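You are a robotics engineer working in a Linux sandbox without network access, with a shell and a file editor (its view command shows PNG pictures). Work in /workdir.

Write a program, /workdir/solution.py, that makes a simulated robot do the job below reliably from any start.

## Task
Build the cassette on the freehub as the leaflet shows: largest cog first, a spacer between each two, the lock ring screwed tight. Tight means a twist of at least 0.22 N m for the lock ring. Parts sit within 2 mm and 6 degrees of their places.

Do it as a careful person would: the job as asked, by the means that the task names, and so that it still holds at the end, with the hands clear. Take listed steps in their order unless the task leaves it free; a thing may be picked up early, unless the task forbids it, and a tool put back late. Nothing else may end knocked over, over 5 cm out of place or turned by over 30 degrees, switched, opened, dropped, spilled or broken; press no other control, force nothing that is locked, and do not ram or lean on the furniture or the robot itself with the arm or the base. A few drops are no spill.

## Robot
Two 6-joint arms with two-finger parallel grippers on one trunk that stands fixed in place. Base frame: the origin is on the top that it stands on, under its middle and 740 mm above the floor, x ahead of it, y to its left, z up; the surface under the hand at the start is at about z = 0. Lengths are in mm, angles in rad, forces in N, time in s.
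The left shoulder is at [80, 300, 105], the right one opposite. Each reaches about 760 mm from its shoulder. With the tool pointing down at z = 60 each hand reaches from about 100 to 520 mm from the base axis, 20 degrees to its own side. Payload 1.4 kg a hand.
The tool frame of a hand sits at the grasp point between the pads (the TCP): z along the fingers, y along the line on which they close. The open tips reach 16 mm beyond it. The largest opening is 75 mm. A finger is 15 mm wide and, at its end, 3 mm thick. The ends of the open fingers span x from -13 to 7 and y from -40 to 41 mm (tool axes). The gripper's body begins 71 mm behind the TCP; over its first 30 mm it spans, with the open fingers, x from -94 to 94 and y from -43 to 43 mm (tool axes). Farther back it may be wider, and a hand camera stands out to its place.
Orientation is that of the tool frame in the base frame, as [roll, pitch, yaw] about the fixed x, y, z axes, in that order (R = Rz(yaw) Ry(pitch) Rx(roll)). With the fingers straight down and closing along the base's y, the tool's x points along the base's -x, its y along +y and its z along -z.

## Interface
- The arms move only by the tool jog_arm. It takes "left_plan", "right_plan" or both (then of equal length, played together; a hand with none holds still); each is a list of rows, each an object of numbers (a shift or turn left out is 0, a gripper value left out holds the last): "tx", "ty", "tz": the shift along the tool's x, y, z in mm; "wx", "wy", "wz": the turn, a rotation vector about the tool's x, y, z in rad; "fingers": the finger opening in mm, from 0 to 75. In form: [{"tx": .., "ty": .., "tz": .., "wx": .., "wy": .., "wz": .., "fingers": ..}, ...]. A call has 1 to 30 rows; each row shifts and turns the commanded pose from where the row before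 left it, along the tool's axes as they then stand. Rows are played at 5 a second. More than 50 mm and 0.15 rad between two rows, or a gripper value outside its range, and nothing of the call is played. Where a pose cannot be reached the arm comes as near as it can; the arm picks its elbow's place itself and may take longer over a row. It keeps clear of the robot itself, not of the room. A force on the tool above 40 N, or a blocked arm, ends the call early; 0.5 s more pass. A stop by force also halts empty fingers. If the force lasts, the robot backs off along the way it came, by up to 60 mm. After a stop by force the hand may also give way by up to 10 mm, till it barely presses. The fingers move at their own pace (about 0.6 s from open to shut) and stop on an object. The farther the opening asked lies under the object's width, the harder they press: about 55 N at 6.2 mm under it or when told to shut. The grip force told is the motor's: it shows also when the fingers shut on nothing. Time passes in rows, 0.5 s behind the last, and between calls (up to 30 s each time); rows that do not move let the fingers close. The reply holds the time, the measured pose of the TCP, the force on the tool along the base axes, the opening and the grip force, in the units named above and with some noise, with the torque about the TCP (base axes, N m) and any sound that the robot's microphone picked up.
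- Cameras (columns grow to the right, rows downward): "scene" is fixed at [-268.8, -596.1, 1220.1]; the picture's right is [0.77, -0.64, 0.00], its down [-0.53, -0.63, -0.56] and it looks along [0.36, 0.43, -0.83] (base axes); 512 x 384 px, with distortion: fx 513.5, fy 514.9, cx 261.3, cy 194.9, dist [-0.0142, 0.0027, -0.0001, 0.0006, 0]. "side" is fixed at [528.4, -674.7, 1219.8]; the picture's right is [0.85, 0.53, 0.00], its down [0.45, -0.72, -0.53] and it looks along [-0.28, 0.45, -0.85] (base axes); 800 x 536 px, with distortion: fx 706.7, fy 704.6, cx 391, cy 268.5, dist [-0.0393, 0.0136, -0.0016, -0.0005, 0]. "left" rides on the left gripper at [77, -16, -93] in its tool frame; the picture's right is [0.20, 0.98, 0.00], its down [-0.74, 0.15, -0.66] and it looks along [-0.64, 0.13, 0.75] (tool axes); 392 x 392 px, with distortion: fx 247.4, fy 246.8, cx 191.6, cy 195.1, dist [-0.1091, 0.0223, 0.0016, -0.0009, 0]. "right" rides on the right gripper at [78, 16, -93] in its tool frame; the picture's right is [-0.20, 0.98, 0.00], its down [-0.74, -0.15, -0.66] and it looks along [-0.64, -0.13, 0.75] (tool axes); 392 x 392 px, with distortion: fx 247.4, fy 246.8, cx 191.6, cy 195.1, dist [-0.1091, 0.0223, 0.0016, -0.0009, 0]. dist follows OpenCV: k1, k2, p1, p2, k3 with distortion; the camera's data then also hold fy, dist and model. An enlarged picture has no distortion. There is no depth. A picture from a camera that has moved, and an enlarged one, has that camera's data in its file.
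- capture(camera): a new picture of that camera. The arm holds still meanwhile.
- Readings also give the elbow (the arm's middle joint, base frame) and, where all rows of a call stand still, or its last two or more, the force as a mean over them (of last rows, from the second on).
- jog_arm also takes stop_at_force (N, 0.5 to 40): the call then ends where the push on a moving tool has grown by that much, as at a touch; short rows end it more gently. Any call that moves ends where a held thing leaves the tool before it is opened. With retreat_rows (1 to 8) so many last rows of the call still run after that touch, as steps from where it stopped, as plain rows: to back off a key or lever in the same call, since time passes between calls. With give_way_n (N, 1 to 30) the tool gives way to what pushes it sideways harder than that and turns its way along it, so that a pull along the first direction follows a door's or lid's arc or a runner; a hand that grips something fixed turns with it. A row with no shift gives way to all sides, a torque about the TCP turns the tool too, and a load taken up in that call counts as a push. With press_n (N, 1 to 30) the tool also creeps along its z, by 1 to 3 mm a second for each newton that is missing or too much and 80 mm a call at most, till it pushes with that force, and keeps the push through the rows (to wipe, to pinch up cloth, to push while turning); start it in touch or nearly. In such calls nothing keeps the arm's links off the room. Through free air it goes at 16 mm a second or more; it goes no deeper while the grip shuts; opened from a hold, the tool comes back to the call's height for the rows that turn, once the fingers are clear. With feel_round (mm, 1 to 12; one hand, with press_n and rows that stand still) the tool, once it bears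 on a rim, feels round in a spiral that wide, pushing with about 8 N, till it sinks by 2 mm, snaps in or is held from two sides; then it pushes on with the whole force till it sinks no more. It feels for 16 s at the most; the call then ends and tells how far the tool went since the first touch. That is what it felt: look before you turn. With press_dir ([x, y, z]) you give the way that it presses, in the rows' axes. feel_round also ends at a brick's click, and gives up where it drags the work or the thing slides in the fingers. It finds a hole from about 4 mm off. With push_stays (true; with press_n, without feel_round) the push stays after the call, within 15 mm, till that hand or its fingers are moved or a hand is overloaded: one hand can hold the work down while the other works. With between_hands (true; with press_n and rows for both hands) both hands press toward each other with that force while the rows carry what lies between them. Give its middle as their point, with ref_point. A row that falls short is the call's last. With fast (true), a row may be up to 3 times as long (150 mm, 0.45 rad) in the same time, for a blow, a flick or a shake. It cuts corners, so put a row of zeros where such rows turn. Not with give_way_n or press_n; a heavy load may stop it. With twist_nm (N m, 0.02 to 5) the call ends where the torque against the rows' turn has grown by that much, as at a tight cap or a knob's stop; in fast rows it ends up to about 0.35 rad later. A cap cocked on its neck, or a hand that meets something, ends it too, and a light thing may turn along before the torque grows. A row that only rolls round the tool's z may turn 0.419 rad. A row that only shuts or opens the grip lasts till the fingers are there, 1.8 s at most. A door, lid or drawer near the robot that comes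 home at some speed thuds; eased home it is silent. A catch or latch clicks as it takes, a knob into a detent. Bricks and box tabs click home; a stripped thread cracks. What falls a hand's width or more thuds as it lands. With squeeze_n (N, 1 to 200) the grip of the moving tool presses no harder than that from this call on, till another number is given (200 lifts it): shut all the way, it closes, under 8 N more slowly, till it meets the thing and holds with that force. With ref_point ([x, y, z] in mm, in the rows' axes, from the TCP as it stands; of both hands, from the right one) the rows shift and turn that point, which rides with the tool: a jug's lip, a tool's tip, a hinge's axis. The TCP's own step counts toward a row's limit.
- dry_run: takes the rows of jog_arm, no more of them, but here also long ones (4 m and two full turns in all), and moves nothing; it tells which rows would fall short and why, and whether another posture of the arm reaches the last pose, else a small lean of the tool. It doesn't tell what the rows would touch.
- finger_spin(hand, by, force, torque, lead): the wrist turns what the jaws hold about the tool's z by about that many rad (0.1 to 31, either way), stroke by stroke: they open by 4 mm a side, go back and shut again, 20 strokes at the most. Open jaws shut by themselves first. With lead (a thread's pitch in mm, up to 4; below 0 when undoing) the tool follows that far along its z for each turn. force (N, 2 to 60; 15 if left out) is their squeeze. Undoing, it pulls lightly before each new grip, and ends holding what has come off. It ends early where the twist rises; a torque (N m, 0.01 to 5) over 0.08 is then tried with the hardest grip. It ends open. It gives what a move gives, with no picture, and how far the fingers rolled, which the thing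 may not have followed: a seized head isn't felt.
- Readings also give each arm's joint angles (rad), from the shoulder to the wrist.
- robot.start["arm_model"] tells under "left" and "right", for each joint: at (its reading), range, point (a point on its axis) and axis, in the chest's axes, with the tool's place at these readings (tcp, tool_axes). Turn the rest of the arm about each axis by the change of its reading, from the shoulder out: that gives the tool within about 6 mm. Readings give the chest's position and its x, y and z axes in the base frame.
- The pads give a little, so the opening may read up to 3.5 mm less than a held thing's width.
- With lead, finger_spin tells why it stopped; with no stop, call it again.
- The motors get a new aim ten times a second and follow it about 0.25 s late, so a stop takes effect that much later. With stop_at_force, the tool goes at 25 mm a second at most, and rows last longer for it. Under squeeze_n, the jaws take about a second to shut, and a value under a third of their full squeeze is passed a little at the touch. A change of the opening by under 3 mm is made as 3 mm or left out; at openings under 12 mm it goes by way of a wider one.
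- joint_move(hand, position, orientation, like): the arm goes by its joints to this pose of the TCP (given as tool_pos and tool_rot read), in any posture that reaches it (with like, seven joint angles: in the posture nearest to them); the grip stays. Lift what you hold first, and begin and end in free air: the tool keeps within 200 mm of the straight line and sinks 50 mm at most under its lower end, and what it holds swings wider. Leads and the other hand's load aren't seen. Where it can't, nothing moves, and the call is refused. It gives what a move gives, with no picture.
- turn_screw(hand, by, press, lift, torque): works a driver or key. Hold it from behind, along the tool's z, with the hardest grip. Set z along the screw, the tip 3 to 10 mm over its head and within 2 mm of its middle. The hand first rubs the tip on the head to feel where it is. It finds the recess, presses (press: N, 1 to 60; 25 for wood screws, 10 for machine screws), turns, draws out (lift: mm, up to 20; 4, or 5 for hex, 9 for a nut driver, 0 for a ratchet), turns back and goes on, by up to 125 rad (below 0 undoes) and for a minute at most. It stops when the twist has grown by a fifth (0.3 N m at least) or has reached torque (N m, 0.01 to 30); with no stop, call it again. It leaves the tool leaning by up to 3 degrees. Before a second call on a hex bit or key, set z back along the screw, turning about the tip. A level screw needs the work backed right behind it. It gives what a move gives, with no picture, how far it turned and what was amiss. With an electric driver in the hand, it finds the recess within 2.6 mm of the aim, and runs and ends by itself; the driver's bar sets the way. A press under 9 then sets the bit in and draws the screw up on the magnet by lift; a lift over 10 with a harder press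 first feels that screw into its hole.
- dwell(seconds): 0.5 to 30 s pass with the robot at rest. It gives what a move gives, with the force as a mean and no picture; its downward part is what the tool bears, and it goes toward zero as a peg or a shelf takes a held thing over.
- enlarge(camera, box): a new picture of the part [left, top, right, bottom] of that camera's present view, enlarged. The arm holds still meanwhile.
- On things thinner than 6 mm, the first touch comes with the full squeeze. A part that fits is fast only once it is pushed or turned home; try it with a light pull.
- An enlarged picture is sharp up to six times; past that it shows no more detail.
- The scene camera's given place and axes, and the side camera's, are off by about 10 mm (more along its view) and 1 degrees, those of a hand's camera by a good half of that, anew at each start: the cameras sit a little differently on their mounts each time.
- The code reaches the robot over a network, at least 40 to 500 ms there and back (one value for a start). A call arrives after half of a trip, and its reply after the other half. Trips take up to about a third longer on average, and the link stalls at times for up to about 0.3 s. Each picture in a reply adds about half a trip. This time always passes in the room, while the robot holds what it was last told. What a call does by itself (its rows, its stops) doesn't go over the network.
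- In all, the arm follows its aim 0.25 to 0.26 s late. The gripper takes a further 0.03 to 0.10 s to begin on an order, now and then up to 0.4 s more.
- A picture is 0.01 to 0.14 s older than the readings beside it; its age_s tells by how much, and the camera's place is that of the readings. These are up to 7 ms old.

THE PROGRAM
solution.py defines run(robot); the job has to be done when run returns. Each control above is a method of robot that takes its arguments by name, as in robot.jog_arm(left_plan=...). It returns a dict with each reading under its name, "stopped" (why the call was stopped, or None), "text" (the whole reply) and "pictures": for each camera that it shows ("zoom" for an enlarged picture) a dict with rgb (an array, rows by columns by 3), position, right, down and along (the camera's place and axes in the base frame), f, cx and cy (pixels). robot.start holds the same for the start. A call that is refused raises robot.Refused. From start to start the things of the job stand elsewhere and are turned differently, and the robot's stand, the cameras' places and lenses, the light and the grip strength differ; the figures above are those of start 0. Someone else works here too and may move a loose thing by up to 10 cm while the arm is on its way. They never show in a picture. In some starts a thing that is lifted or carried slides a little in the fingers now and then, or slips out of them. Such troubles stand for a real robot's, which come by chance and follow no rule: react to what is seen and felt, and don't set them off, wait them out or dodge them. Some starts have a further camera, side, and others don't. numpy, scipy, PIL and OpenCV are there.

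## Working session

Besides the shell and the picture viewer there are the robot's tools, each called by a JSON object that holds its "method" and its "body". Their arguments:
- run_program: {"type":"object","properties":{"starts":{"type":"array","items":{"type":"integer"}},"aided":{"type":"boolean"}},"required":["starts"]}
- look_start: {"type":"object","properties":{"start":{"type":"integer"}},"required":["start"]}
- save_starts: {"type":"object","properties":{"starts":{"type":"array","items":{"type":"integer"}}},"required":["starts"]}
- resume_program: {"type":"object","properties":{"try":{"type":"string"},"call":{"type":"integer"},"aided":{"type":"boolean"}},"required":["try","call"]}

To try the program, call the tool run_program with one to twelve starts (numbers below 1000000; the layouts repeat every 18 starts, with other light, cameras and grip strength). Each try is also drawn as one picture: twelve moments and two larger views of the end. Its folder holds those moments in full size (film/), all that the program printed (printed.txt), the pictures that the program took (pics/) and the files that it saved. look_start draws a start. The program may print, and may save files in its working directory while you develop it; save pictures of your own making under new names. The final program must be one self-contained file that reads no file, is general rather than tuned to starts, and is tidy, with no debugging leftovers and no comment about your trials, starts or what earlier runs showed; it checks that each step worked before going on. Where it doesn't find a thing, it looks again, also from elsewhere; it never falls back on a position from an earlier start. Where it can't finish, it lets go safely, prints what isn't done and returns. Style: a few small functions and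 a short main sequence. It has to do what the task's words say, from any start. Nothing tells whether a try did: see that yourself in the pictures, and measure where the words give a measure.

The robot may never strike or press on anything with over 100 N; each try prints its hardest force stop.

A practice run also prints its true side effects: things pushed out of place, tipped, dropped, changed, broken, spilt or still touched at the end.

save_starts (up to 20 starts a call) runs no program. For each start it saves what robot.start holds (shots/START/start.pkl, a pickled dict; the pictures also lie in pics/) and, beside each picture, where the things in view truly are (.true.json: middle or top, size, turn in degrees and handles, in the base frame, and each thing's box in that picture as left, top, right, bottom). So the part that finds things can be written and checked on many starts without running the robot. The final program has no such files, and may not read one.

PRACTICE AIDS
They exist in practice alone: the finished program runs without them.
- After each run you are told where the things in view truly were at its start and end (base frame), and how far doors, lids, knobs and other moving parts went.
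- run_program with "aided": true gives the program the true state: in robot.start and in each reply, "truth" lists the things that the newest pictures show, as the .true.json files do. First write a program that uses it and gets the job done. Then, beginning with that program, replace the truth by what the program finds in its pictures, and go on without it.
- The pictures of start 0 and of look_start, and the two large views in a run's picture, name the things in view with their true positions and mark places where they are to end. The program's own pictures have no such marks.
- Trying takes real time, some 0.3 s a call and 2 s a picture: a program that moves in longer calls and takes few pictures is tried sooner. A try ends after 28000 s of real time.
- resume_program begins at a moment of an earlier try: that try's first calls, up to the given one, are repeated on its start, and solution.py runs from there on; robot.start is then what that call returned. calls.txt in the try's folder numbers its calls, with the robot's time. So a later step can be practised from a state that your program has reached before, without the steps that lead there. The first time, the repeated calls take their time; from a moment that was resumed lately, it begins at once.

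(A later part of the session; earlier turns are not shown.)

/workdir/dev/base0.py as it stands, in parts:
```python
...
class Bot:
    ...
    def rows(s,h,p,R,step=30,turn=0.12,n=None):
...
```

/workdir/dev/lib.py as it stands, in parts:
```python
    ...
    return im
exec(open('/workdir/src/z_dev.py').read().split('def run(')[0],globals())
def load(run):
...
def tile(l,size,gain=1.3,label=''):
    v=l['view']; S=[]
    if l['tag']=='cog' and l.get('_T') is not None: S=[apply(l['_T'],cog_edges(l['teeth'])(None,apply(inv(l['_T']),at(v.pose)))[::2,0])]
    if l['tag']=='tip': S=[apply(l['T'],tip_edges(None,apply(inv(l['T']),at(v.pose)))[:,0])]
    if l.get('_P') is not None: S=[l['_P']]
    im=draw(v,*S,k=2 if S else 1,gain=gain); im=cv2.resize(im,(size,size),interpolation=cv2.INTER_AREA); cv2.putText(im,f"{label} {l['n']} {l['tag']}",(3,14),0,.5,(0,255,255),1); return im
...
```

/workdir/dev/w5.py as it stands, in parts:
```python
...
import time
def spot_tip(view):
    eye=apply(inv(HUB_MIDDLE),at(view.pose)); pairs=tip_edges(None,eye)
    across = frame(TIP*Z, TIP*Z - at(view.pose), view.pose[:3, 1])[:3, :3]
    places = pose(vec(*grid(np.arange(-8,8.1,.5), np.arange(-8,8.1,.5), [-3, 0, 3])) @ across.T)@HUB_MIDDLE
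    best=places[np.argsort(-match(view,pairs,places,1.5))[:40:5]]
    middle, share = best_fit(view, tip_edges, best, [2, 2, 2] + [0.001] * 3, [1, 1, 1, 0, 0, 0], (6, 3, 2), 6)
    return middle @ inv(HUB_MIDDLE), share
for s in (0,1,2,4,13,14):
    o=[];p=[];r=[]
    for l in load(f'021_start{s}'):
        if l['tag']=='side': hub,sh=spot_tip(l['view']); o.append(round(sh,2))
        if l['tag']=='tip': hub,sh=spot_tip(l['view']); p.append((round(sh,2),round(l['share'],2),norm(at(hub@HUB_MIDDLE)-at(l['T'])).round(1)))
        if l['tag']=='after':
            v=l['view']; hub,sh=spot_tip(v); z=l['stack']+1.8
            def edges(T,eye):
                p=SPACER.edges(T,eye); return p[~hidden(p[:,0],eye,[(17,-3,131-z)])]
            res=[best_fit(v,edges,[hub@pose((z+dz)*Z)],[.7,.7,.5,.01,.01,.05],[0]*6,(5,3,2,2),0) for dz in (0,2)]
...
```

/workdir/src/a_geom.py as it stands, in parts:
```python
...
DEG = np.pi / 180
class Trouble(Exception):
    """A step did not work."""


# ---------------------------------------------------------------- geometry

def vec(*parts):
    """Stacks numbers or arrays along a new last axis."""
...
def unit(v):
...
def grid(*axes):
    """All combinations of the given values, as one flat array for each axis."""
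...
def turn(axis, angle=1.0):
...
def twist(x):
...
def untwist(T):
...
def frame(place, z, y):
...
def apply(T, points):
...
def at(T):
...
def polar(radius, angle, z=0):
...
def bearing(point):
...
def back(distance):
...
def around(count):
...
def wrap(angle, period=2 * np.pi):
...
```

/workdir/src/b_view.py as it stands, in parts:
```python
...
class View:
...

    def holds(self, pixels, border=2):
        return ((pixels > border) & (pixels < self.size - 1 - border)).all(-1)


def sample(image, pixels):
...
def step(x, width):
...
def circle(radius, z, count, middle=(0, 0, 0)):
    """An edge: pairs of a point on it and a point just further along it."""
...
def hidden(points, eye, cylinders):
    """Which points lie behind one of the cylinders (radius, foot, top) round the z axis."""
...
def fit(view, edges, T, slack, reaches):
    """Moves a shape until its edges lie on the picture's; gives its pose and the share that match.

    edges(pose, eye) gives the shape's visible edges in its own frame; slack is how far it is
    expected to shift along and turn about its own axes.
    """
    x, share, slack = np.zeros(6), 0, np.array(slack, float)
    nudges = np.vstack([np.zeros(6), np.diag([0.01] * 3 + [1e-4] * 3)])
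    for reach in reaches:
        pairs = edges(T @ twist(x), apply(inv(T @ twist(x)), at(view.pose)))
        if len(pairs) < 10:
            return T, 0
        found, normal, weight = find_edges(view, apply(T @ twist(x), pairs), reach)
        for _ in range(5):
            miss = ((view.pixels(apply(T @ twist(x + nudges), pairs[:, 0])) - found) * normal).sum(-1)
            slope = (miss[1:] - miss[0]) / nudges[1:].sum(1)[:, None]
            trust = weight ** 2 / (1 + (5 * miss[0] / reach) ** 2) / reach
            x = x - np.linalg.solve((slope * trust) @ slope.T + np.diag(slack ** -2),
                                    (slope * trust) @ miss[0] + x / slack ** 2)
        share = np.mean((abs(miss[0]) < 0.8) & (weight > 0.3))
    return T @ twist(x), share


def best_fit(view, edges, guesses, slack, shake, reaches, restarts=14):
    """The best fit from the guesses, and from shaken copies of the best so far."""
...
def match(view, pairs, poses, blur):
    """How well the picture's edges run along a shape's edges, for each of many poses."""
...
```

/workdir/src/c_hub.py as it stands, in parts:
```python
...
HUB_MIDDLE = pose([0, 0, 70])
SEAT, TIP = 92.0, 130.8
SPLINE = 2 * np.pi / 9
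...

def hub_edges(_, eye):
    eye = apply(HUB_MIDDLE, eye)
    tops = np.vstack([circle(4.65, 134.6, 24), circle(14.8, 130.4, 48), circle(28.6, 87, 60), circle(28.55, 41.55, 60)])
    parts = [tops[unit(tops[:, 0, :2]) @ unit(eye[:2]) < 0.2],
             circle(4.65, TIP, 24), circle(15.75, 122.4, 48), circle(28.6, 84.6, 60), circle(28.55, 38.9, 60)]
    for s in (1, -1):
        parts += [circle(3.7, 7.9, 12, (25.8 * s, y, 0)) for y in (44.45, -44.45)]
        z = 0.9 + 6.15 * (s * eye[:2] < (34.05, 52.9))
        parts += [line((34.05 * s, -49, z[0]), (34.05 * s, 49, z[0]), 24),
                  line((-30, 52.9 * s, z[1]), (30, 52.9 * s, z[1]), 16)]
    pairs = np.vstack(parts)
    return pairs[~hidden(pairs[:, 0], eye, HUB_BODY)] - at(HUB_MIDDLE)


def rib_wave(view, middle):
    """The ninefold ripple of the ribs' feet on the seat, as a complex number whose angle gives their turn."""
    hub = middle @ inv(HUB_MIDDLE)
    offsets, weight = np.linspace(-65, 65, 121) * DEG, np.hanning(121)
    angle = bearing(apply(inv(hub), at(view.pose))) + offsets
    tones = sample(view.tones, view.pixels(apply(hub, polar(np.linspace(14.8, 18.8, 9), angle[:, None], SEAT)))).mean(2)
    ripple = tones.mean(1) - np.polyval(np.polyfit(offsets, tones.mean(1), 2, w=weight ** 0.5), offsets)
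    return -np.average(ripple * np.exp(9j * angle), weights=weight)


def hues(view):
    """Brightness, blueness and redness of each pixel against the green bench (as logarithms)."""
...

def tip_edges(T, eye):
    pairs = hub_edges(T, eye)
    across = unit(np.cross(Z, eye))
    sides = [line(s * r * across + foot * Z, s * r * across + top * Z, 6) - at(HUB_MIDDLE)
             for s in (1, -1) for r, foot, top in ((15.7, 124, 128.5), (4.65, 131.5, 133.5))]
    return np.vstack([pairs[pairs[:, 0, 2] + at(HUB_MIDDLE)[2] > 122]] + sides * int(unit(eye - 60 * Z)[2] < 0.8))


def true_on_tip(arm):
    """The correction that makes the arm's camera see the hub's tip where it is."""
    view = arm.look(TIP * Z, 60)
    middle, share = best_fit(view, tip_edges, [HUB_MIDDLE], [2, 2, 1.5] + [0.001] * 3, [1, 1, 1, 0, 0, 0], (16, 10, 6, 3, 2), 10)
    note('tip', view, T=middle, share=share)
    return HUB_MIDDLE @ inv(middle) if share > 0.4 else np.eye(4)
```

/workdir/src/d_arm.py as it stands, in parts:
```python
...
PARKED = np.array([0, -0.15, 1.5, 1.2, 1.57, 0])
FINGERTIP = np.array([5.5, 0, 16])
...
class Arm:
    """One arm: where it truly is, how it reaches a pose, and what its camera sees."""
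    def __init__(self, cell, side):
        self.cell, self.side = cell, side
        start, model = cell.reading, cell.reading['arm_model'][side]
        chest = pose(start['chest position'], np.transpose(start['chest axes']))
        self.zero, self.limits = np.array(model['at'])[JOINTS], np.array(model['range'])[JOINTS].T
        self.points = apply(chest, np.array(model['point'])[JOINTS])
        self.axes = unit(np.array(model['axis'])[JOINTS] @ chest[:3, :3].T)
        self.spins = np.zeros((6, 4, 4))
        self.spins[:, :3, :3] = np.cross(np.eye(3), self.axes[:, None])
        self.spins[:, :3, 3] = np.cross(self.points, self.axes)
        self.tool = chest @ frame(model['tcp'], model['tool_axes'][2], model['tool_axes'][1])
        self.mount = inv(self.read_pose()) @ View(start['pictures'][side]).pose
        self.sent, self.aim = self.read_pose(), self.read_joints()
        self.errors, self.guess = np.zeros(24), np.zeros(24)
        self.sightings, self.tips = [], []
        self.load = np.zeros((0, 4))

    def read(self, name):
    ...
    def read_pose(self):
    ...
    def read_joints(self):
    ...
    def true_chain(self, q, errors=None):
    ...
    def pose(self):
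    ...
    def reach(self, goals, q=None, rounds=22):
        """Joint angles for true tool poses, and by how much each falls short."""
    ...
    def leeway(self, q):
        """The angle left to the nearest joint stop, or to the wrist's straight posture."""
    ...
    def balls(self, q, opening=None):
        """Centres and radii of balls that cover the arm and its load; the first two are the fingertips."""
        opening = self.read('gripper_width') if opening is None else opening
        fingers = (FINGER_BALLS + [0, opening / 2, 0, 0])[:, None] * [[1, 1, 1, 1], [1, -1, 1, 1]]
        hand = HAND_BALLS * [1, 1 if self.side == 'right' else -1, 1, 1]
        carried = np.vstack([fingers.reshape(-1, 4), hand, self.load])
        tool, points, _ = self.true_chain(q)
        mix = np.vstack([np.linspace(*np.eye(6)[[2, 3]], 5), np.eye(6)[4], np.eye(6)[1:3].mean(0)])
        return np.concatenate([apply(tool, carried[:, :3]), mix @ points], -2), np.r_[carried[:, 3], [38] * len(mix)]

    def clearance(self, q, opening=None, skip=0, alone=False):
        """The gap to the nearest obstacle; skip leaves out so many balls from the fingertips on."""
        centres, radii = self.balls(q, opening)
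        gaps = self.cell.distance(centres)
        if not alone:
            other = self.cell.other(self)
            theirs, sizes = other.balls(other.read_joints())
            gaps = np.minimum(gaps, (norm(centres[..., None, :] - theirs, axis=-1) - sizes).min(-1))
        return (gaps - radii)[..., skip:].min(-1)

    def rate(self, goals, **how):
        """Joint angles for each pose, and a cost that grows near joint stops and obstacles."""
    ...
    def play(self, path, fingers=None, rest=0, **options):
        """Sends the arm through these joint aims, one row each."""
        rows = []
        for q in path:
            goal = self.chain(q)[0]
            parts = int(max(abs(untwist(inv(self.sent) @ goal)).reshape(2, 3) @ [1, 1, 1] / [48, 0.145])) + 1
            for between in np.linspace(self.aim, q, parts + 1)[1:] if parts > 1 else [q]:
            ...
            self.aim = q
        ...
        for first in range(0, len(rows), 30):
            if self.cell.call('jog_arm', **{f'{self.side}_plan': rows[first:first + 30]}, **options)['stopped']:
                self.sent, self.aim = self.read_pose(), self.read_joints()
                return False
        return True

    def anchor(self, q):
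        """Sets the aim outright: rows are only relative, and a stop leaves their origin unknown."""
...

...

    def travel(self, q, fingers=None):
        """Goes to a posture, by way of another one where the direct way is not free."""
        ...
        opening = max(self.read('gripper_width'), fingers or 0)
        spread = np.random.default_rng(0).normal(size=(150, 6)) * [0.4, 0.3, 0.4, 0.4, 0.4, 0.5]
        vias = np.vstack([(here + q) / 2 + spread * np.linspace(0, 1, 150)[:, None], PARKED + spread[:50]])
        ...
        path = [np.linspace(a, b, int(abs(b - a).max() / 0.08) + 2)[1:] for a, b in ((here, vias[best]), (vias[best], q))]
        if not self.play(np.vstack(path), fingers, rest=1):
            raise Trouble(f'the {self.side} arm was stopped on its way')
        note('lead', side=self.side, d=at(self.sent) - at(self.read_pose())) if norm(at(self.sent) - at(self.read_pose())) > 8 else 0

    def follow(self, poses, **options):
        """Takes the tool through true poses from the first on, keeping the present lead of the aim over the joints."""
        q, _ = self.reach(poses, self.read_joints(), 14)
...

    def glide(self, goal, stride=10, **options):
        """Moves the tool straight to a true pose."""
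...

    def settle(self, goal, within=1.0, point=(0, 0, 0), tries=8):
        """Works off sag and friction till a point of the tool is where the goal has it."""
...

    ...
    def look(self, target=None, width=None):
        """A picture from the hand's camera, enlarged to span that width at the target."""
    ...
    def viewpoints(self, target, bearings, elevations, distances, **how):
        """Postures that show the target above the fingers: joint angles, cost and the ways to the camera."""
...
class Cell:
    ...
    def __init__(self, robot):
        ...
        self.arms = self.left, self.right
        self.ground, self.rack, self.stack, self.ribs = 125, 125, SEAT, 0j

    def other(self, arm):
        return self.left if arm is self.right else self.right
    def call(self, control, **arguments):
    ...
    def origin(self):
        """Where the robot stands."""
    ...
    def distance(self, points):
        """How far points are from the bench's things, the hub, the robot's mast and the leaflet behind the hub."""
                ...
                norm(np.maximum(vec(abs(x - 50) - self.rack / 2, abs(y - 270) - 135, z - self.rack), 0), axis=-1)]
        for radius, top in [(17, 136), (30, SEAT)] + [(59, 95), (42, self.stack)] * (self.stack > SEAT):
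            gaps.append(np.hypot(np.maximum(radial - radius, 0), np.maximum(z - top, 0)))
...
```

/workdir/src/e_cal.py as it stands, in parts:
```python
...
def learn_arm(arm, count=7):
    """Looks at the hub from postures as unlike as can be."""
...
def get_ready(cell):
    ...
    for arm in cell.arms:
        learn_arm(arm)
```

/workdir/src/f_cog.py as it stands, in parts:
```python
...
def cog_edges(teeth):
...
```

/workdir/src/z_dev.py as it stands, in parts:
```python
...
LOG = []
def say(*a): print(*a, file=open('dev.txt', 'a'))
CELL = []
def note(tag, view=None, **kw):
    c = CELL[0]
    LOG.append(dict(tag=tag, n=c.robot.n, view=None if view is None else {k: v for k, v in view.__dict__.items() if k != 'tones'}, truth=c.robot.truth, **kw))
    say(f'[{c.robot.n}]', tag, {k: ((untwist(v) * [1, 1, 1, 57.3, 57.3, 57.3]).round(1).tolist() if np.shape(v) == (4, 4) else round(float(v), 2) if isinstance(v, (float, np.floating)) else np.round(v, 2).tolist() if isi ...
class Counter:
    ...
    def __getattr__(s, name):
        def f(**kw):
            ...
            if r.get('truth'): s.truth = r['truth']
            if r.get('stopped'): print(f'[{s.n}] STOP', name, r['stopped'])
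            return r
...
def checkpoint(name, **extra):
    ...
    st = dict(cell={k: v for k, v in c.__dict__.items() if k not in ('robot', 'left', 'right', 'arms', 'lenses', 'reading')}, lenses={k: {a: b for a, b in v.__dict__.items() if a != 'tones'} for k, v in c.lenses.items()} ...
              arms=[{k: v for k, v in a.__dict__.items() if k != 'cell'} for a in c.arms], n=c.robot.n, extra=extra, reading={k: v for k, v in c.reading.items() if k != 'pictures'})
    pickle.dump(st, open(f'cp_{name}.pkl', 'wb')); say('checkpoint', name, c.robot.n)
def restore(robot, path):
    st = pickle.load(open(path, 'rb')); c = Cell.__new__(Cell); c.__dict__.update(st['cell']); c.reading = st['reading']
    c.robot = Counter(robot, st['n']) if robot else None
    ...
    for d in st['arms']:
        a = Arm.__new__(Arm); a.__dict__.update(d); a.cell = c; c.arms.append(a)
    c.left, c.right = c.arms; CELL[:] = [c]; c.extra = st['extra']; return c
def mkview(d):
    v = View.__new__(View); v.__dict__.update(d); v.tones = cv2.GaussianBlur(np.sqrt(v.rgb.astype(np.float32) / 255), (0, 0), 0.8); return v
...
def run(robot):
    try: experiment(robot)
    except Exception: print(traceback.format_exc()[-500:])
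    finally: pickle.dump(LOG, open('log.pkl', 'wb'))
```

```bash
cd /workdir; mkdir -p dev/old1; cp src/*.py dev/old1/; rm src/f_cog.py src/g_cogjob.py src/h_ring.py src/i_ringjob.py
python3 - <<'E'
import re
p='src/b_view.py'; s=open(p).read()
s=s.replace("    edges(pose, eye) gives the shape's visible edges in its own frame; slack is how far it is\n","    edges(eye) gives the shape's visible edges in its own frame; slack is how far it is\n")
s=s.replace("pairs = edges(T @ twist(x), apply(inv(T @ twist(x)), at(view.pose)))","pairs = edges(view.eye(T @ twist(x)))")
s=s.replace('''    def holds(self''','''    def eye(self, T):
        """The camera's place in a thing's frame."""
        return apply(inv(T), at(self.pose))

    def near(self, T, span, stride):
        """Copies of a pose, shifted across the line of sight and a little along it."""
        strides = np.arange(-span, span + 0.1, stride)
        axes = frame(at(T), at(T) - at(self.pose), self.pose[:3, 1])[:3, :3]
        return pose(vec(*grid(strides, strides, [-4, 0, 4])) @ axes.T) @ T

    def scale(self, T):
        """Pixels for each millimetre at a thing's place."""
        return self.f[0] / norm(at(T) - at(self.pose))

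    def holds(self''')
open(p,'w').write(s)
p='src/c_hub.py'; s=open(p).read()
s=s.replace("def hub_edges(_, eye):","def hub_edges(eye):").replace("def tip_edges(T, eye):\n    pairs = hub_edges(T, eye)","def tip_edges(eye):\n    pairs = hub_edges(eye)")
s=s.replace("bearing(apply(inv(hub), at(view.pose)))","bearing(view.eye(hub))")
s=s[:s.index('def true_on_tip')]+'''def spot_tip(view):
    """Where the hub's frame appears to be, going by its threaded tip; gives the share of edges that match too."""
    places = view.near(HUB_MIDDLE @ pose(60 * Z), 8, 0.5) @ pose(-60 * Z)
    places = places[np.argsort(-match(view, tip_edges(view.eye(HUB_MIDDLE)), places, 1.5))[:40:5]]
    middle, share = best_fit(view, tip_edges, places, [2] * 3 + [1e-3] * 3, [1, 1, 1, 0, 0, 0], (6, 3, 2), 6)
    note('tip', view, T=middle, share=share)
    return middle @ inv(HUB_MIDDLE), share


def true_on_tip(arm):
    """The correction that makes the arm's camera see the hub's tip where it is."""
    hub, share = spot_tip(arm.look(TIP * Z, 60))
    return inv(hub) if share > 0.4 else np.eye(4)


'''
open(p,'w').write(s)
p='src/d_arm.py'; s=open(p).read()
s=s.replace("        self.load = np.zeros((0, 4))\n","        self.part, self.held = None, None\n")
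s=s.replace("""        carried = np.vstack([fingers.reshape(-1, 4), hand, self.load])
""","""        load = [np.c_[apply(self.held, self.part.balls), [8] * len(self.part.balls)]] if self.part else []
        carried = np.vstack([fingers.reshape(-1, 4), hand] + load)
""")
s=s.replace("""        gaps = self.cell.distance(centres)
""","""        gaps = self.cell.distance(centres)
        upper_arm = np.linspace(*np.moveaxis(self.true_chain(q)[1][..., None, 1:3, :], -2, 0), 4)
        gaps[..., :-7] = np.minimum(gaps, norm(centres - upper_arm, axis=-1).min(0) - 47)[..., :-7]
""")
s=s.replace("""            if self.cell.call('jog_arm', **{f'{self.side}_plan': rows[first:first + 30]}, **options)['stopped']:
                self.sent, self.aim = self.read_pose(), self.read_joints()
                return False
        return True
""","""            stop = self.cell.call('jog_arm', **{f'{self.side}_plan': rows[first:first + 30]}, **options)['stopped']
            if stop:
                self.anchor()
                if not options or self.part and not self.holding():
                    raise Trouble(f'the {self.side} arm: {stop}')
                return False
        return True
""")
i=s.index('    def anchor'); j=s.index('    def travel')
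s=s[:i]+'''    def anchor(self):
        """Sets the aim to where the arm is: rows are only relative, and a stop leaves their origin unknown."""
        self.sent, self.aim = self.read_pose(), self.read_joints()
        try:
            self.cell.call('joint_move', hand=self.side, position=self.read('tool_pos'),
                           orientation=self.read('tool_rot'), like=self.read('joint angles'))
        except self.cell.robot.Refused:
            note('refused')
            pass

    def grip(self, opening):
        if opening:
            self.part = None
        self.play([], opening, rest=2)
        return self.read('gripper_width')

    def holding(self):
        return self.part is not None and self.read('gripper_width') > 0.4

'''+s[j:]
s=s.replace("spread = np.random.default_rng(0).normal(","spread = self.cell.chance.normal(")
i=s.index("        if not self.play(np.vstack(path), fingers, rest=1):"); j=s.index("    def follow")
s=s[:i]+'''        self.play(np.vstack(path), fingers, rest=1)
        if norm(untwist(inv(self.sent) @ self.read_pose()) * np.repeat([1, 150], 3)) > 30:
            self.anchor()
            raise Trouble(f'the {self.side} arm did not get there')

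'''+s[j:]
s=s.replace("def settle(self, goal, within=1.0, point=(0, 0, 0), tries=8):","def settle(self, goal, within=1.0, point=(0, 0, 0), tries=12):")
s=s.replace("        self.ground, self.rack, self.stack, self.ribs = 125, 125, SEAT, 0j\n","        self.ground, self.rack, self.stack, self.ribs = 125, 125, SEAT, 0j\n        self.lost, self.chance = None, np.random.default_rng(0)\n")
s=s.replace("(42, self.stack)] * (self.stack > SEAT)","(42, self.stack)] * int(self.stack > SEAT)")
open(p,'w').write(s)
p='src/e_cal.py'; s=open(p).read()
s=s.replace("        learn_arm(arm)\n","        learn_arm(arm)\n    cell.ground = 32\n")
open(p,'w').write(s)
E
cat > src/f_parts.py <<'E'
# ---------------------------------------------------------------- the parts

BORE = 16.7
TILTS = turn(vec(*grid([-0.2, 0, 0.2], [-0.2, 0, 0.2]), 0))


class Cog:
    """A cog's shape, with z along its axis and a tooth and a notch of its bore on x."""

    WINDOWS = {28: (36.2, 6.2), 24: (32.3, 6.2), 21: (29.3, 4.5), 18: (26.4, 2.8)}

    def __init__(self, teeth):
        self.name, self.teeth, self.height = f'{teeth}T cog', teeth, 2.0
        self.radius = 6.35 / np.sin(np.pi / teeth) + 1.9
        self.balls = np.vstack([polar(self.radius - 6, around(10)), polar(0.3 * self.radius, around(4))])
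        tooth, phase = grid(np.arange(teeth), [-0.46, -0.36, -0.27, -0.19, -0.12, 0, 0.12, 0.19, 0.27, 0.36, 0.46])
        phase = phase[:, None] + [0, 0.002]
        depth = np.interp(abs(phase), [0, 0.08, 0.15, 0.22, 0.3, 0.4, 0.5], [0.1, 0.5, 1.6, 3.6, 5.4, 6.1, 6.4])
        self.rim = polar(self.radius - depth, (tooth[:, None] + phase) * 2 * np.pi / teeth)
        angle = around(72) + SPLINE / 16
        bore = polar(np.where(np.cos(9 * angle) > 0, 17.35, 16.1)[:, None], angle[:, None] - [0, 0.01])
        out, size = self.WINDOWS.get(teeth, (0, 0))
        self.holes = np.vstack([bore] + [circle(size, 0, 12, polar(out, a))[:, ::-1] for a in around(6) if size])

    def edges(self, eye):
        pairs, near = np.vstack([self.rim, self.holes]), np.sign(eye[2]) * Z
        wall_seen = ((eye - pairs[:, 0]) * np.cross(pairs[:, 1] - pairs[:, 0], Z)).sum(1) > 0
        return np.vstack([pairs + near, pairs[wall_seen] - near])

    def spot(self, view, places, tilted=False):
        """The cog's pose among those given, whatever its turn, or None."""
        middle = places[len(places) // 2]
        near, scale = np.sign(view.eye(middle)[2]) * Z, view.scale(middle)
        plain = np.vstack([self.rim[np.isin(np.arange(len(self.rim)) % 11, (0, 3, 7))], circle(BORE, 0, 24)]) + near
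        slack = [5, 5, 5, 0.15, 0.15, 0.2] if tilted else [5, 5, 5, 0.05, 0.05, 0.2]
        poses = (places[:, None] @ turn(Z, around(8) / self.teeth)).reshape(-1, 4, 4)
        scores, results = match(view, plain, poses, max(0.6 * scale, 1)), []
        if tilted:
            poses = (poses[np.argsort(-scores)[:2000], None] @ TILTS).reshape(-1, 4, 4)
            scores = match(view, plain, poses, max(0.6 * scale, 1))
        for _ in range(3):
            T = poses[scores.argmax()]
            scores = np.where(norm(at(poses) - at(T), axis=1) < 4, -1, scores)
            turned = fit(view, lambda _: plain, T, slack, (2 * scale + 2, scale + 2, 3))[0] @ turn(Z, around(self.teeth))
            T = turned[match(view, self.holes + near, turned, 1.2).argmax()]
            results.append(fit(view, self.edges, T, slack, (5, 3, 2, 2)))
        T, share = max(results, key=lambda entry: entry[1])
        note('cog', view, teeth=self.teeth, _P=apply(T, self.edges(view.eye(T))[::2, 0]), _mid=middle, T=T, share=share)
        return T if share > 0.42 else None


class Ring:
    """A kind of ring: its radii, its height and the height of its straight wall."""

    def __init__(self, name, radius, inner, height, wall):
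        self.name, self.radius, self.inner, self.height, self.wall = name, radius, inner, height, wall
        self.balls = polar(radius - 5, around(8))

    def edges(self, eye):
        outer, inner, up = circle(self.radius, 0, 60), circle(self.inner, 0, 48), np.sign(eye[2]) * self.wall / 2 * Z
        near, far = (((eye - rim[:, 0]) * rim[:, 0]).sum(1) * sign > 0 for rim, sign in ((outer, 1), (inner, -1)))
        through = norm((inner[:, 0] + (eye - inner[:, 0]) * self.wall / abs(eye[2]))[:, :2], axis=1) < self.inner
        parts = [outer[~near] + up, outer[near] - up, inner[~far] + up, inner[through] - up]
        return np.vstack(parts + [outer[near] + up, inner[far] + up] * (self is LOCK_RING))

    def colour(self, view, places):
        """How well the ring's colour shows on its wall, and not round it, at each of many poses."""
        bright, _, red = hues(view)
        image = step(red - 0.9, 0.08) if self is SPACER else step(-0.3 - bright, 0.2) * step(0.8 - red, 0.08)
        eye, angles = view.eye(places[len(places) // 2]), around(24)
        rise = self.height / 2 * np.sign(eye[2]) * np.tanh(-4 * polar(1, angles) @ unit(eye))

        def mean(points):
            pixels = view.pixels(apply(places, points))
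            return (sample(image, pixels) * view.holds(pixels)).mean(1)

        return mean(polar((self.radius + self.inner) / 2, angles, rise / 2)) - mean(polar(self.radius + 2.5, angles, rise))

    def spot(self, view, places, tilted=True):
        """The ring's pose among those given, or None."""
        middle = places[len(places) // 2]
        blur, pairs = max(0.8 * view.scale(middle), 1), self.edges(view.eye(middle))[::2]
        for tilts in (np.eye(4), TILTS)[:1 + tilted]:
            places = (places[:, None] @ tilts).reshape(-1, 4, 4)
            places = places[np.argsort(-self.colour(view, places) - 2 * match(view, pairs, places, blur))[:300]]
        T, share = best_fit(view, self.edges, places[:40:4], [8, 8, 8, 0.2, 0.2, 1e-3],
                            [0.7, 0.7, 1, 0.05, 0.05, 0], (2 * blur + 3, blur + 2, 3, 2, 2))
        note('ring', view, _P=apply(T, self.edges(view.eye(T))[:, 0]), _mid=middle, _ring=self.name, T=T, score=self.colour(view, T[None])[0], share=share)
        return level(T) if share > 0.48 and self.colour(view, T[None])[0] > 0.2 else None


SPACER = Ring('spacer', 21.5, 17.7, 3.6, 2.9)
LOCK_RING = Ring('lock ring', 22.2, 16.1, 10, 10)


def level(T):
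    """The frame of a round part with its z upward and its x as near the bench's x as can be."""
    return frame(at(T), T[:3, 2] * np.sign(T[2, 2]), Y)


def see(arm, part, guess, span, tilted=False):
    """Looks at a part that should be within span of the guess, and then farther round it."""
    for span in (span, span + 25):
        view = arm.look(at(guess), 2 * (part.radius + span) + 12)
        found = part.spot(view, view.near(guess, span, 1.5), tilted or span > 25 or isinstance(part, Ring))
        if found is not None:
            return found
    raise Trouble(f'the {arm.side} camera does not see the {part.name}')


def find_lying(arm, part, places):
    """Searches the bench for a part, at the given places first and then ever farther round the first."""
    cell, spots = arm.cell, vec(*grid([-150, -30, 90], np.arange(-480, 481, 120)), 0)
    spots = spots[np.argsort(norm(spots[:, :2] - places[0][:2], axis=1))[:10]]
    for target in np.vstack([places, spots]) * [1, 1, 0] + 10 * Z:
        q, cost, way = arm.viewpoints(target, around(12), np.array([60, 70]) * DEG, [240, 280], opening=75)
        if cost.min() > 20:
            continue
        arm.travel(q[np.argmin(cost + way[:, 0])], fingers=75)
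        view = arm.look(target, 250)
        points = target + vec(*grid(np.arange(-120, 121, 2), np.arange(-120, 121, 2), [-8, 5]))
        points = points[view.holds(view.pixels(points), 15) & (points[:, 0] < 160) & (norm(points[:, :2], axis=1) > 25)]
        found = part.spot(view, pose(points), True)
        if found is not None and at(found)[2] < 45:
            return found
    return None


E
cat > src/g_seat.py <<'E'
# ---------------------------------------------------------------- working from above

def from_above(way, pitch, depth):
    """The tool's pose across a level part, leaning that way with its fingertips at that depth."""
    return turn(Z, way) @ pose([1, 0, -depth]) @ turn(Y, pitch) @ turn(X, np.pi) @ pose(-FINGERTIP)


def stance(arm):
    """The way round the hub, and the least lean, with which the arm works over it and can turn both ways."""
    way, pitches = bearing(arm.true_chain(arm.zero)[1][0]), np.arange(18, 42, 3) * DEG
    grips = pose(150 * Z) @ from_above(way + np.array([[-0.5], [0], [0.5]]), pitches, 4)
    q, short = arm.reach(grips)
    return way, pitches[np.argmin((1e3 * (short > 1) + np.exp((0.12 - arm.leeway(q)) / 0.05)).sum(0) + 5 * pitches)]


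def seated(arm, part, seat):
    """Whether the camera shows the part lying in its seat on the hub."""
    view = arm.look(112 * Z, 2 * part.radius + 36)
    seats = spot_tip(view)[0] @ seat @ turn(Z, np.array([-3, 0, 3]) * DEG)

    def edges(eye):
        pairs = part.edges(eye)
        return pairs[~hidden(pairs[:, 0], eye, [(min(17, part.inner + 1), -3, TIP - at(seat)[2])])]

    T, share = best_fit(view, edges, seats, [0.7, 0.7, 0.5, 0.01, 0.01, 0.05], np.zeros(6), (5, 3, 2, 2), 0)
    note('seated', view, _P=apply(T, edges(view.eye(T))[::2, 0]), _seat=seat, name=part.name, off=inv(seats[1]) @ T, share=share)
    return share > 0.5 and abs(at(inv(seats[1]) @ T)[2]) < 1.3


def tamp(cell):
    """Straddles the hub and pushes down, twisting to and fro, whatever hangs on its ribs."""
    arm, (way, pitch), t = cell.right, stance(cell.right), np.linspace(0, 1, 28)
    arm.travel(arm.rate(pose(158 * Z) @ from_above(way, pitch, 0))[0], fingers=39)
    hub = inv(true_on_tip(arm))
    arm.settle(hub @ pose(139 * Z) @ from_above(way, pitch, 0), 1, FINGERTIP)
    heights = np.interp(t, [0, 0.15, 0.7], [139, 125, max(cell.stack - 2, 109)])
    swings = 0.5 * np.sin(4 * np.pi * np.clip((t - 0.15) / 0.85, 0, 1))
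    arm.follow(hub @ pose(vec(0, 0, heights)) @ from_above(way + swings, pitch, 0))
    note('tamped', tip=apply(inv(hub) @ arm.pose(), FINGERTIP), F=np.array(arm.read('contact_force')))
    arm.follow(hub @ pose(vec(0, 0, np.linspace(heights[-1], 150, 5))) @ from_above(way, pitch, 0), rest=1)


def bed_down(cell, part, seat):
    """Makes sure that a part let go on the hub has gone all the way down."""
    for _ in range(3):
        if seated(cell.right, part, seat):
            cell.stack += part.height
            return
        cell.left.travel(PARKED)
        tamp(cell)
    cell.lost = np.zeros(3)
    raise Trouble(f'the {part.name} does not sit on the hub')


E
cat > src/h_cogs.py <<'E'
# ---------------------------------------------------------------- putting a cog on

def by_faces(cog, angle, up):
    """The tool's pose on a cog, in the cog's frame: fingers on both faces, clear of the bore."""
    return frame(polar(max(37.5, cog.radius - 8), angle), -polar(1, angle), up)


def shut_on(arm, part, place, narrowest, widest):
    """Shuts the fingers on a part and checks their opening."""
    held = inv(arm.pose()) @ place
    width = arm.grip(0)
    note('shut', arm.look(at(place), 2 * part.radius + 40), w=width, name=part.name)
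    if not narrowest < width < widest:
        raise Trouble(f'the {arm.side} hand did not get hold of the {part.name}')
    arm.part, arm.held = part, held


def pinch(arm, cog, place, grip):
    """Slides the open fingers over a cog's rim and shuts them."""
    arm.settle(grip @ back(42), 1.5)
    arm.glide(grip)
    arm.settle(grip, 1.2, tries=8)
    shut_on(arm, cog, place, 0.4, 3.5)


def find_standing(arm, cog):
    """Looks along the rack from both its ends."""
    for side, y in ((-1, 280), (1, 180), (-1, 380), (-1, 180), (1, 280), (1, 380)):
        target = vec(50, y, cog.radius + 6)
        q, cost, way = arm.viewpoints(target, side * np.arange(90, 140, 10) * DEG, np.array([35, 45, 55]) * DEG, [200, 240])
        arm.travel(q[np.argmin(cost - 2 * abs(way[:, 1]))], fingers=30)
        view = arm.look(target, 220)
        points = target + vec(*grid(np.arange(-30, 31, 2), np.arange(-70, 71, 2.5)), 0)
        points = points[view.holds(view.pixels(points), 30) & (abs(unit(points - at(view.pose))[:, 1]) > 0.35)]
        place = cog.spot(view, frame(points, -Y, Z)) if len(points) else None
        if place is not None:
            return see(arm, cog, place, 3)
    return None


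def take_standing(arm, cog, place):
    angles = np.arange(-30, 46, 3) * DEG
    grips = place @ by_faces(cog, bearing(place[2, :2]) + angles, -Z)
    q, cost = arm.rate(grips @ back(42), opening=30, skip=2)
    cost = cost + arm.rate(grips, opening=30, skip=6)[1] + arm.rate(pose(35 * Z) @ grips, skip=2)[1] + angles ** 2
    arm.travel(q[cost.argmin()], fingers=30)
    pinch(arm, cog, see(arm, cog, place, 3) if 0 else place, grips[cost.argmin()])


def take_lying(arm, cog, place):
    """Picks a cog off the bench, one finger in its bore and the other between two teeth."""
    span = cog.radius - 4 - BORE
    gaps, pitches = grid(around(cog.teeth) + np.pi / cog.teeth, np.array([8, 18, 28]) * DEG)
    holds = turn(Z, gaps + np.pi / 2) @ pose(-(BORE + span / 2) * Y) @ from_above(0, pitches, 1.5)
    q, cost = arm.rate(pose(30 * Z) @ place @ holds, opening=span + 20, skip=6)
    cost = cost + arm.rate(place @ holds, opening=span + 20, skip=6)[1] + pitches - at(place @ holds)[:, 2] / 5
    arm.travel(q[cost.argmin()], fingers=span + 20)
    grip = place @ holds[cost.argmin()]
    place = see(arm, cog, place, 10, True)
    grips = place @ holds[pitches == pitches[cost.argmin()]]
    grip = grips[norm(untwist(inv(grip) @ grips)[:, 3:], axis=1).argmin()]
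    arm.settle(pose(8 * Z) @ grip, 1.2, FINGERTIP)
    arm.glide(pose(-3 * Z) @ grip, 3, rest=1)
    note('down', tip=apply(inv(place) @ arm.pose(), FINGERTIP), F=np.array(arm.read('contact_force')))
    shut_on(arm, cog, place, span - 7, span + 6)


def take_cog(cell, cog):
    """The left hand takes the cog from the rack, or from wherever it has come to lie."""
    arm = cell.left
    place = None if cell.lost is None else find_lying(arm, cog, [cell.lost])
    if place is None:
        place = find_standing(arm, cog)
    if place is None:
        place = find_lying(arm, cog, [vec(50, 270, 0)])
    if place is None:
        raise Lost(f'the {cog.name} is nowhere to be seen')
    (take_standing if abs(place[2, 2]) < 0.5 else take_lying)(arm, cog, place)
    arm.glide(pose(40 * Z) @ arm.pose())


def show_cog(cell):
    """The left hand holds its cog up between the arms, and the right one's camera measures it there."""
    giver, taker = cell.arms
    if abs(giver.held[2, 2]) < 0.5:
        plane, spins = frame(cell.origin() + [210, 0, 210], [-0.87, 0, -0.5], Y), np.array([60, 120]) * DEG
        spins = bearing(plane[2, :2]) + np.array([60, -60]) * DEG
        spins = spins[[apply(plane, polar(1, spins))[:, 1].argmax()]]
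    else:
        plane, spins = frame(cell.origin() + [230, 30, 185], [0, 0.5, 0.87], Y), np.arange(50, 131, 20) * DEG
    q, cost = giver.rate(plane @ turn(Z, spins - bearing(at(inv(giver.held)))) @ inv(giver.held))
    giver.travel(q[cost.argmin()])
    guess = giver.pose() @ giver.held
    q, cost, way = taker.viewpoints(at(guess), around(18), np.array([10, 25, 40, 55, 70]) * DEG, [150, 190], opening=24)
    taker.travel(q[np.argmin(cost - abs(way @ guess[:3, 2]) + cell.chance.uniform(0, 0.1, len(q)))], fingers=24)
    return see(taker, giver.part, guess, 12)


def way_in(cell, angle):
    """The way round the hub, near the right arm's best, from which a cog held at this angle fits the ribs."""
    best = 265 * DEG
    return best + wrap(np.angle(cell.ribs) / 9 + angle - best, SPLINE)


def hand_over(cell, cog):
    giver, taker = cell.arms
    place = show_cog(cell)
    offsets = np.arange(105, 256, 2) * DEG
    angles = bearing(apply(inv(place), at(giver.pose()))) + offsets
    grips = place @ by_faces(cog, angles, Z)
    q, cost = taker.rate(grips @ back(42), opening=24)
    cost = cost + taker.rate(grips, opening=24, skip=6)[1] + (5 * (way_in(cell, angles) - 263 * DEG)) ** 2
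    note('choice', off=offsets[cost.argmin()] / DEG, cost=cost.min(), way=way_in(cell, angles)[cost.argmin()] / DEG)
    taker.travel(q[cost.argmin()], fingers=24)
    pinch(taker, cog, place, grips[cost.argmin()])
    giver.grip(giver.read('gripper_width') + (22 if abs(giver.held[2, 2]) < 0.5 else 10))
    giver.glide(giver.pose() @ back(50))


def watch_hub(arm):
    """Sets the left camera steeply over the hub, clear of the right hand's way, and trues it on the hub's tip."""
    q, cost, way = arm.viewpoints(TIP * Z, around(12), np.array([66, 74, 82]) * DEG, [150, 180], opening=25, alone=True)
    centres, radii = arm.balls(q, 25)
    room = np.minimum(norm(centres - [0, -40, 150], axis=-1), norm(centres - [-20, -130, 160], axis=-1)) - radii
    arm.travel(q[np.argmin(cost + np.exp((85 - room.min(1)) / 8) - 4 * way[:, 2])], fingers=25)
    return true_on_tip(arm)


def thread_cog(cell, cog):
    """Hooks the cog's bore over the hub's tip, far side first, and lays it down along the ribs; gives its seat."""
    arm, fix = cell.right, watch_hub(cell.left)

    def turned(T):
        angle = bearing(at(inv(arm.held)))
        return turn(Z, way_in(cell, angle)) @ T @ turn(Z, -angle)

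    def tool(tilt, z, out=0.0):
        return turned(pose([out, 0, z]) @ turn(Y, -tilt * DEG)) @ inv(arm.held)

    def measure(span):
        arm.held = inv(arm.pose()) @ fix @ see(cell.left, cog, inv(fix) @ arm.pose() @ arm.held, span)

    arm.travel(arm.rate(tool(12, 165, 10))[0])
    measure(10)
    arm.glide(tool(12, 150))
    arm.settle(tool(12, 144, -3), 1.5, at(arm.held))
    measure(3)
    miss = arm.settle(tool(12, 138, -3), 0.8, at(arm.held), 14)
    note('above', miss=miss, held=arm.held)
    for stage in ((12, 133, -3), (12, 133, 3), (10, 128, 1), (8, 125)):
        arm.glide(tool(*stage), 3, rest=1)
    arm.grip(6)
    tips = norm(at(arm.held)) - FINGERTIP[2]
    ok = arm.glide(tool(6, cell.stack + 6 - 0.1 * tips, cog.radius - 6 - tips), 3, stop_at_force=12)
    note('laid', ok=ok, tip=apply(arm.pose(), [0, 0, 16]), F=np.array(arm.read('contact_force')))
    arm.glide(arm.pose() @ back(20), 6)
    arm.glide(tool(8, 132, cog.radius + 35 - tips))
    return turned(pose((cell.stack + 1) * Z))


def add_cog(cell, cog):
    cell.rack = 2 * cog.radius + 8
    if not cell.right.holding():
        if not cell.left.holding():
            take_cog(cell, cog)
        hand_over(cell, cog)
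    bed_down(cell, cog, thread_cog(cell, cog))
    cell.left.travel(PARKED)


E
cat > src/i_rings.py <<'E'
# ---------------------------------------------------------------- putting a ring on

def take_ring(cell, ring):
    """The right hand takes a ring, closing along the rails that it lies on."""
    arm, pitch, opening = cell.right, stance(cell.right)[1], 2 * ring.radius + 14
    usual = [vec(25, -235, 0), vec(25, -330, 0)][::-1 if ring is LOCK_RING else 1]
    place = find_lying(arm, ring, usual if cell.lost is None else [cell.lost] + usual)
    if place is None:
        raise Lost(f'no {ring.name} is to be seen')
    holds = from_above(around(36), pitch, 2.3 if ring is SPACER else 1)
    q, cost = arm.rate(pose(30 * Z) @ place @ holds, opening=opening, skip=6)
    cost = cost + arm.rate(place @ holds, opening=opening, skip=6)[1] + 30 * np.cos(around(36)) ** 2
    note('choice', way=10 * int(cost.argmin()), pitch=pitch / DEG, cost=cost.min())
    arm.travel(q[cost.argmin()], fingers=opening)
    for lift in (0, 1.5, -1):
        arm.settle(pose(22 * Z) @ place @ holds[cost.argmin()], 2.5)
        place = see(arm, ring, place, 10)
        grip = pose(lift * Z) @ place @ holds[cost.argmin()]
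        arm.settle(pose(8 * Z) @ grip, 1.5, FINGERTIP)
        miss = arm.settle(grip, 1, FINGERTIP, 8)
        note('down', miss=miss, off=apply(arm.pose(), FINGERTIP) - apply(grip, FINGERTIP))
        try:
            shut_on(arm, ring, place, 2 * ring.radius - 4.5, 2 * ring.radius + 0.3)
            return arm.glide(pose(40 * Z) @ arm.pose())
        except Trouble:
            arm.grip(opening)
    raise Trouble(f'the {ring.name} does not stay in the fingers')


def bring_ring(cell, ring):
    """Carries a ring to just over the hub's tip; gives the tool's pose for any place of the ring, and the hub's."""
    arm, way = cell.right, stance(cell.right)[0]

    def tool(place):
        return pose(place) @ turn(Z, way - bearing(inv(arm.held)[:3, 0])) @ inv(arm.held)

    def measure(span):
        arm.held = inv(arm.pose()) @ see(arm, ring, arm.pose() @ arm.held, span)

    arm.travel(arm.rate(pose(polar(-22, way, 160)) @ turn(polar(1, way + np.pi / 2), 0.15) @ tool(0 * Z))[0])
    measure(8)
    hub = inv(true_on_tip(arm))
    arm.glide(hub @ tool(152 * Z))
    measure(4)
    miss = arm.settle(hub @ tool((136 + ring.height / 2) * Z), 0.8, at(arm.held))
    note('above', loc=inv(hub) @ arm.pose() @ arm.held, miss=miss, held=arm.held)
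    return (lambda place: hub @ tool(place)), hub


def add_spacer(cell, ring):
    arm = cell.right
    if not arm.holding():
        take_ring(cell, ring)
    tool, _ = bring_ring(cell, ring)
    arm.glide(tool(125 * Z), 3, rest=1)
    note('low', loc=inv(_) @ arm.pose() @ arm.held, F=np.array(arm.read('contact_force')))
    arm.grip(2 * ring.radius + 12)
    arm.glide(tool(150 * Z), 8)
    bed_down(cell, ring, pose((cell.stack + ring.height / 2) * Z))
    arm.travel(PARKED)


def start_thread(cell, ring):
    """Stirs the lock ring onto its thread and gives it the first part of a turn."""
    arm, t = cell.right, np.linspace(0, 1, 16)
    tool, hub = bring_ring(cell, ring)
    arm.follow(tool(polar(1.5 * np.sin(np.pi * t), 6 * np.pi * t, 141 - 14 * t)), rest=1)
    note('low', loc=inv(hub) @ arm.pose() @ arm.held, F=np.array(arm.read('contact_force')))
    arm.follow(hub @ turn(Z, -SWEEP * t) @ inv(hub) @ tool(127 * Z), rest=1, twist_nm=TIGHT)
    note('first', loc=inv(hub) @ arm.pose() @ arm.held, F=np.array(arm.read('contact_force')))
    arm.grip(60)
    return hub


def screw_down(arm, hub):
    """Turns the lock ring stroke by stroke, till two strokes running end on the torque."""
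    way, pitch = stance(arm)
    stroke = hub @ pose(127 * Z) @ from_above(way + np.linspace(SWEEP, -SWEEP, 16), pitch + 4 * DEG, 0)
    arm.settle(stroke[-1], 2, FINGERTIP)
    stops = 0
    for _ in range(40):
        reached = norm(untwist(inv(arm.pose()) @ stroke)[:, 3:], axis=1).argmin()
        arm.follow(stroke[max(reached, 1)::-1])
        arm.settle(stroke[0], 2, FINGERTIP)
        if abs(arm.grip(0) - 2 * LOCK_RING.radius + 1) < 2:
            stops = 0 if arm.follow(stroke, rest=1, twist_nm=TIGHT) else stops + 1
        note('stroke', k=_, w=arm.read('gripper_width'), stops=stops, loc=inv(hub) @ arm.pose() @ inv(stroke[0]) @ hub @ pose(127 * Z)) if stops or _ % 5 == 0 else 0
        arm.grip(60)
        if stops == 2:
            break
    arm.glide(pose(25 * Z) @ arm.pose())
    return stops == 2


SWEEP, TIGHT = 50 * DEG, 0.45


def add_lock_ring(cell, ring):
    arm = cell.right
    cell.rack = 0
    if not arm.holding():
        take_ring(cell, ring)
    hub = start_thread(cell, ring)
    for _ in range(3):
        if screw_down(arm, hub) and seated(arm, ring, pose((cell.stack + ring.height / 2) * Z)):
            return arm.travel(PARKED)
    raise Lost('the lock ring does not go tight')


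E
cat > src/j_main.py <<'E'
# ---------------------------------------------------------------- the job

def withdraw(cell):
    """Gets the hands out of whatever went wrong; what they still hold, they keep."""
    for arm in cell.arms:
        if arm.part and not arm.holding():
            cell.lost = apply(arm.pose(), at(arm.held))
        if not arm.holding():
            arm.grip(min(arm.read('gripper_width') + 12, 75))
    for arm in sorted(cell.arms, key=Arm.holding):
        if arm.clearance(arm.read_joints(), alone=arm.holding()) < 12:
            arm.glide(pose(30 * Z) @ arm.pose() if arm.holding() else arm.pose() @ back(50))
        if not arm.holding():
            arm.travel(PARKED)


def persist(cell, add, part):
    for attempt in range(8):
        try:
            if attempt:
                withdraw(cell)
            add(cell, part)
            cell.lost = None
            return
        except Lost:
            raise
        except Trouble as trouble:
            print(f'{trouble}; trying again')
            note('trouble', why=str(trouble)[:150])
    raise Lost(f'the {part.name} could not be put on')


def steps():
    for teeth in (28, 24, 21, 18, 16, 14):
        yield add_cog, Cog(teeth)
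        yield (add_spacer, SPACER) if teeth > 14 else (add_lock_ring, LOCK_RING)


E
python3 - <<'E'
p='/workdir/src/a_geom.py'; s=open(p).read()
s=s.replace('''    """A step did not work."""
''','''    """A step did not work."""


class Lost(Trouble):
    """A step did not work, and trying it again would not help."""
''')
open(p,'w').write(s)
p='/workdir/src/f_parts.py'; s=open(p).read()
s=s.replace("self.name, self.teeth, self.height = f'{teeth}T cog', teeth, 2.0","self.name, self.teeth, self.inner, self.height = f'{teeth}T cog', teeth, BORE, 2.0")
open(p,'w').write(s)
p='/workdir/src/z_dev.py'; s=open(p).read()
s=s.replace("c.__dict__.update(st['cell']);","c.lost = None; c.chance = np.random.default_rng(0); c.__dict__.update(st['cell']);")
s=s.replace("a = Arm.__new__(Arm); a.__dict__.update(d);","a = Arm.__new__(Arm); a.part = a.held = None; a.__dict__.update(d); a.part = mkpart(a.part);")
s=s.replace("arms=[{k: v for k, v in a.__dict__.items() if k != 'cell'}","arms=[{k: (v and v.name if k == 'part' else v) for k, v in a.__dict__.items() if k != 'cell'}")
s=s.replace("def mkview(d):","def mkpart(n): return n and (SPACER if n == 'spacer' else LOCK_RING if n == 'lock ring' else Cog(int(n[:2])))\ndef mkview(d):")
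s=s.replace("    c = CELL[0]\n    LOG.append","    if not CELL or CELL[0].robot is None: LOG.append(dict(tag=tag, view=view, n=0, **kw)); return\n    c = CELL[0]\n    LOG.append")
s=s.replace("if r.get('stopped'): print(f'[{s.n}] STOP', name, r['stopped'])","if r.get('stopped'): say(f'[{s.n}] STOP', name, r['stopped'][:90])")
s=s.replace("except Exception: print(traceback.format_exc()[-500:])","except Exception as e: say(traceback.format_exc()[-1500:]); print('FAILED', repr(e)[:150])")
open(p,'w').write(s)
p='/workdir/dev/lib.py'; s=open(p).read()
s=s.replace("    if l['tag']=='cog' and l.get('_T') is not None: S=[apply(l['_T'],cog_edges(l['teeth'])(None,apply(inv(l['_T']),at(v.pose)))[::2,0])]\n","")
s=s.replace("tip_edges(None,apply(inv(l['T']),at(v.pose)))","tip_edges(v.eye(l['T']))")
open(p,'w').write(s)
E
cat > dev/xc.py <<'E'
def experiment(robot):
    c=restore(robot,'/workdir/runs/021_start1/cp_cog24.pkl'); L,R=c.arms
    l=[l for l in pickle.load(open('/workdir/runs/021_start1/log.pkl','rb')) if l['tag']=='side'][-1]
    c.stack-=2; bed_down(c,Cog(24),l['_seat']); R.travel(PARKED)
    persist(c,add_spacer,SPACER); checkpoint('spacer24')
    persist(c,add_cog,Cog(21)); checkpoint('cog21')
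    persist(c,add_spacer,SPACER); checkpoint('spacer21')
    cog=Cog(18); c.rack=2*cog.radius+8; take_cog(c,cog)
    L.glide(pose([-90,0,20])@L.pose()); c.lost=apply(L.pose(),at(L.held)); L.grip(30); withdraw(c); checkpoint('dropped')
    persist(c,add_cog,cog); checkpoint('cog18')
E
dev/mk.sh xc; tail -3 runs/021_start1/dev.txt >/dev/null; grep checkpoint runs/021_start1/dev.txt
```

```text
checkpoint ready 56
checkpoint cog28 100
checkpoint spacer28 135
checkpoint cog24 191
```

{"method": "resume_program", "body": {"try": "021_start1", "call": 191, "aided": true}}

```text
start 1: the program ran to its end; ended at 912 s after 213 calls; force stops 0; side effects: none; picture: runs/023_start1/film.png
truly, at the start (base frame, mm): twenty-eight tooth cog middle [340.0, 343.0, 65.0], turned 90.0 degrees; cog spacer middle [268.0, -160.0, 14.0], turned -89.0 degrees; twenty-four tooth cog middle [340.0, 243.0, 57.0], turned 90.0 degrees; cog spacer middle [265.0, -234.0, 14.0], turned -94.0 degrees; twenty-one tooth cog middle [340.0, 443.0, 50.0], turned 90.0 degrees; cog spacer middle [270.0, -300.0, 17.0], turned -90.0 degrees; eighteen tooth cog middle [339.0, 195.0, 44.0], turned 0.0 degrees; cog spacer middle [362.0, -150.0, 17.0], turned -87.0 degrees; sixteen tooth cog middle [339.0, 295.0, 40.0], turned 0.0 degrees; cog spacer middle [360.0, -225.0, 17.0], turned -90.0 degrees; fourteen tooth cog middle [338.0, 395.0, 36.0], turned 0.0 degrees; lock ring middle [360.0, -300.0, 20.0], turned -90.0 degrees; leaflet middle [559.0, 13.0, 133.0], turned -96.0 degrees; enamel mug middle [630.0, -530.0, 40.0], turned -76.0 degrees; small enamel tin middle [630.0, 630.0, 36.0], turned -110.0 degrees
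truly, at the end (base frame, mm): twenty-eight tooth cog middle [290.0, 50.0, 93.0], turned -171.0 degrees; cog spacer middle [268.0, -160.0, 14.0], turned -89.0 degrees; twenty-four tooth cog middle [289.0, 50.0, 99.0], turned -171.0 degrees; cog spacer middle [265.0, -234.0, 14.0], turned -94.0 degrees; twenty-one tooth cog middle [289.0, 49.0, 104.0], turned -170.0 degrees; cog spacer middle [290.0, 50.0, 96.0], turned -124.0 degrees; eighteen tooth cog middle [289.0, 49.0, 110.0], turned -171.0 degrees; cog spacer middle [290.0, 50.0, 101.0], turned -133.0 degrees; sixteen tooth cog middle [339.0, 295.0, 40.0], turned 0.0 degrees; cog spacer middle [290.0, 50.0, 107.0], turned -135.0 degrees; fourteen tooth cog middle [338.0, 395.0, 36.0], turned 0.0 degrees; lock ring middle [360.0, -300.0, 20.0], turned -90.0 degrees; leaflet middle [559.0, 13.0, 133.0], turned -96.0 degrees
```

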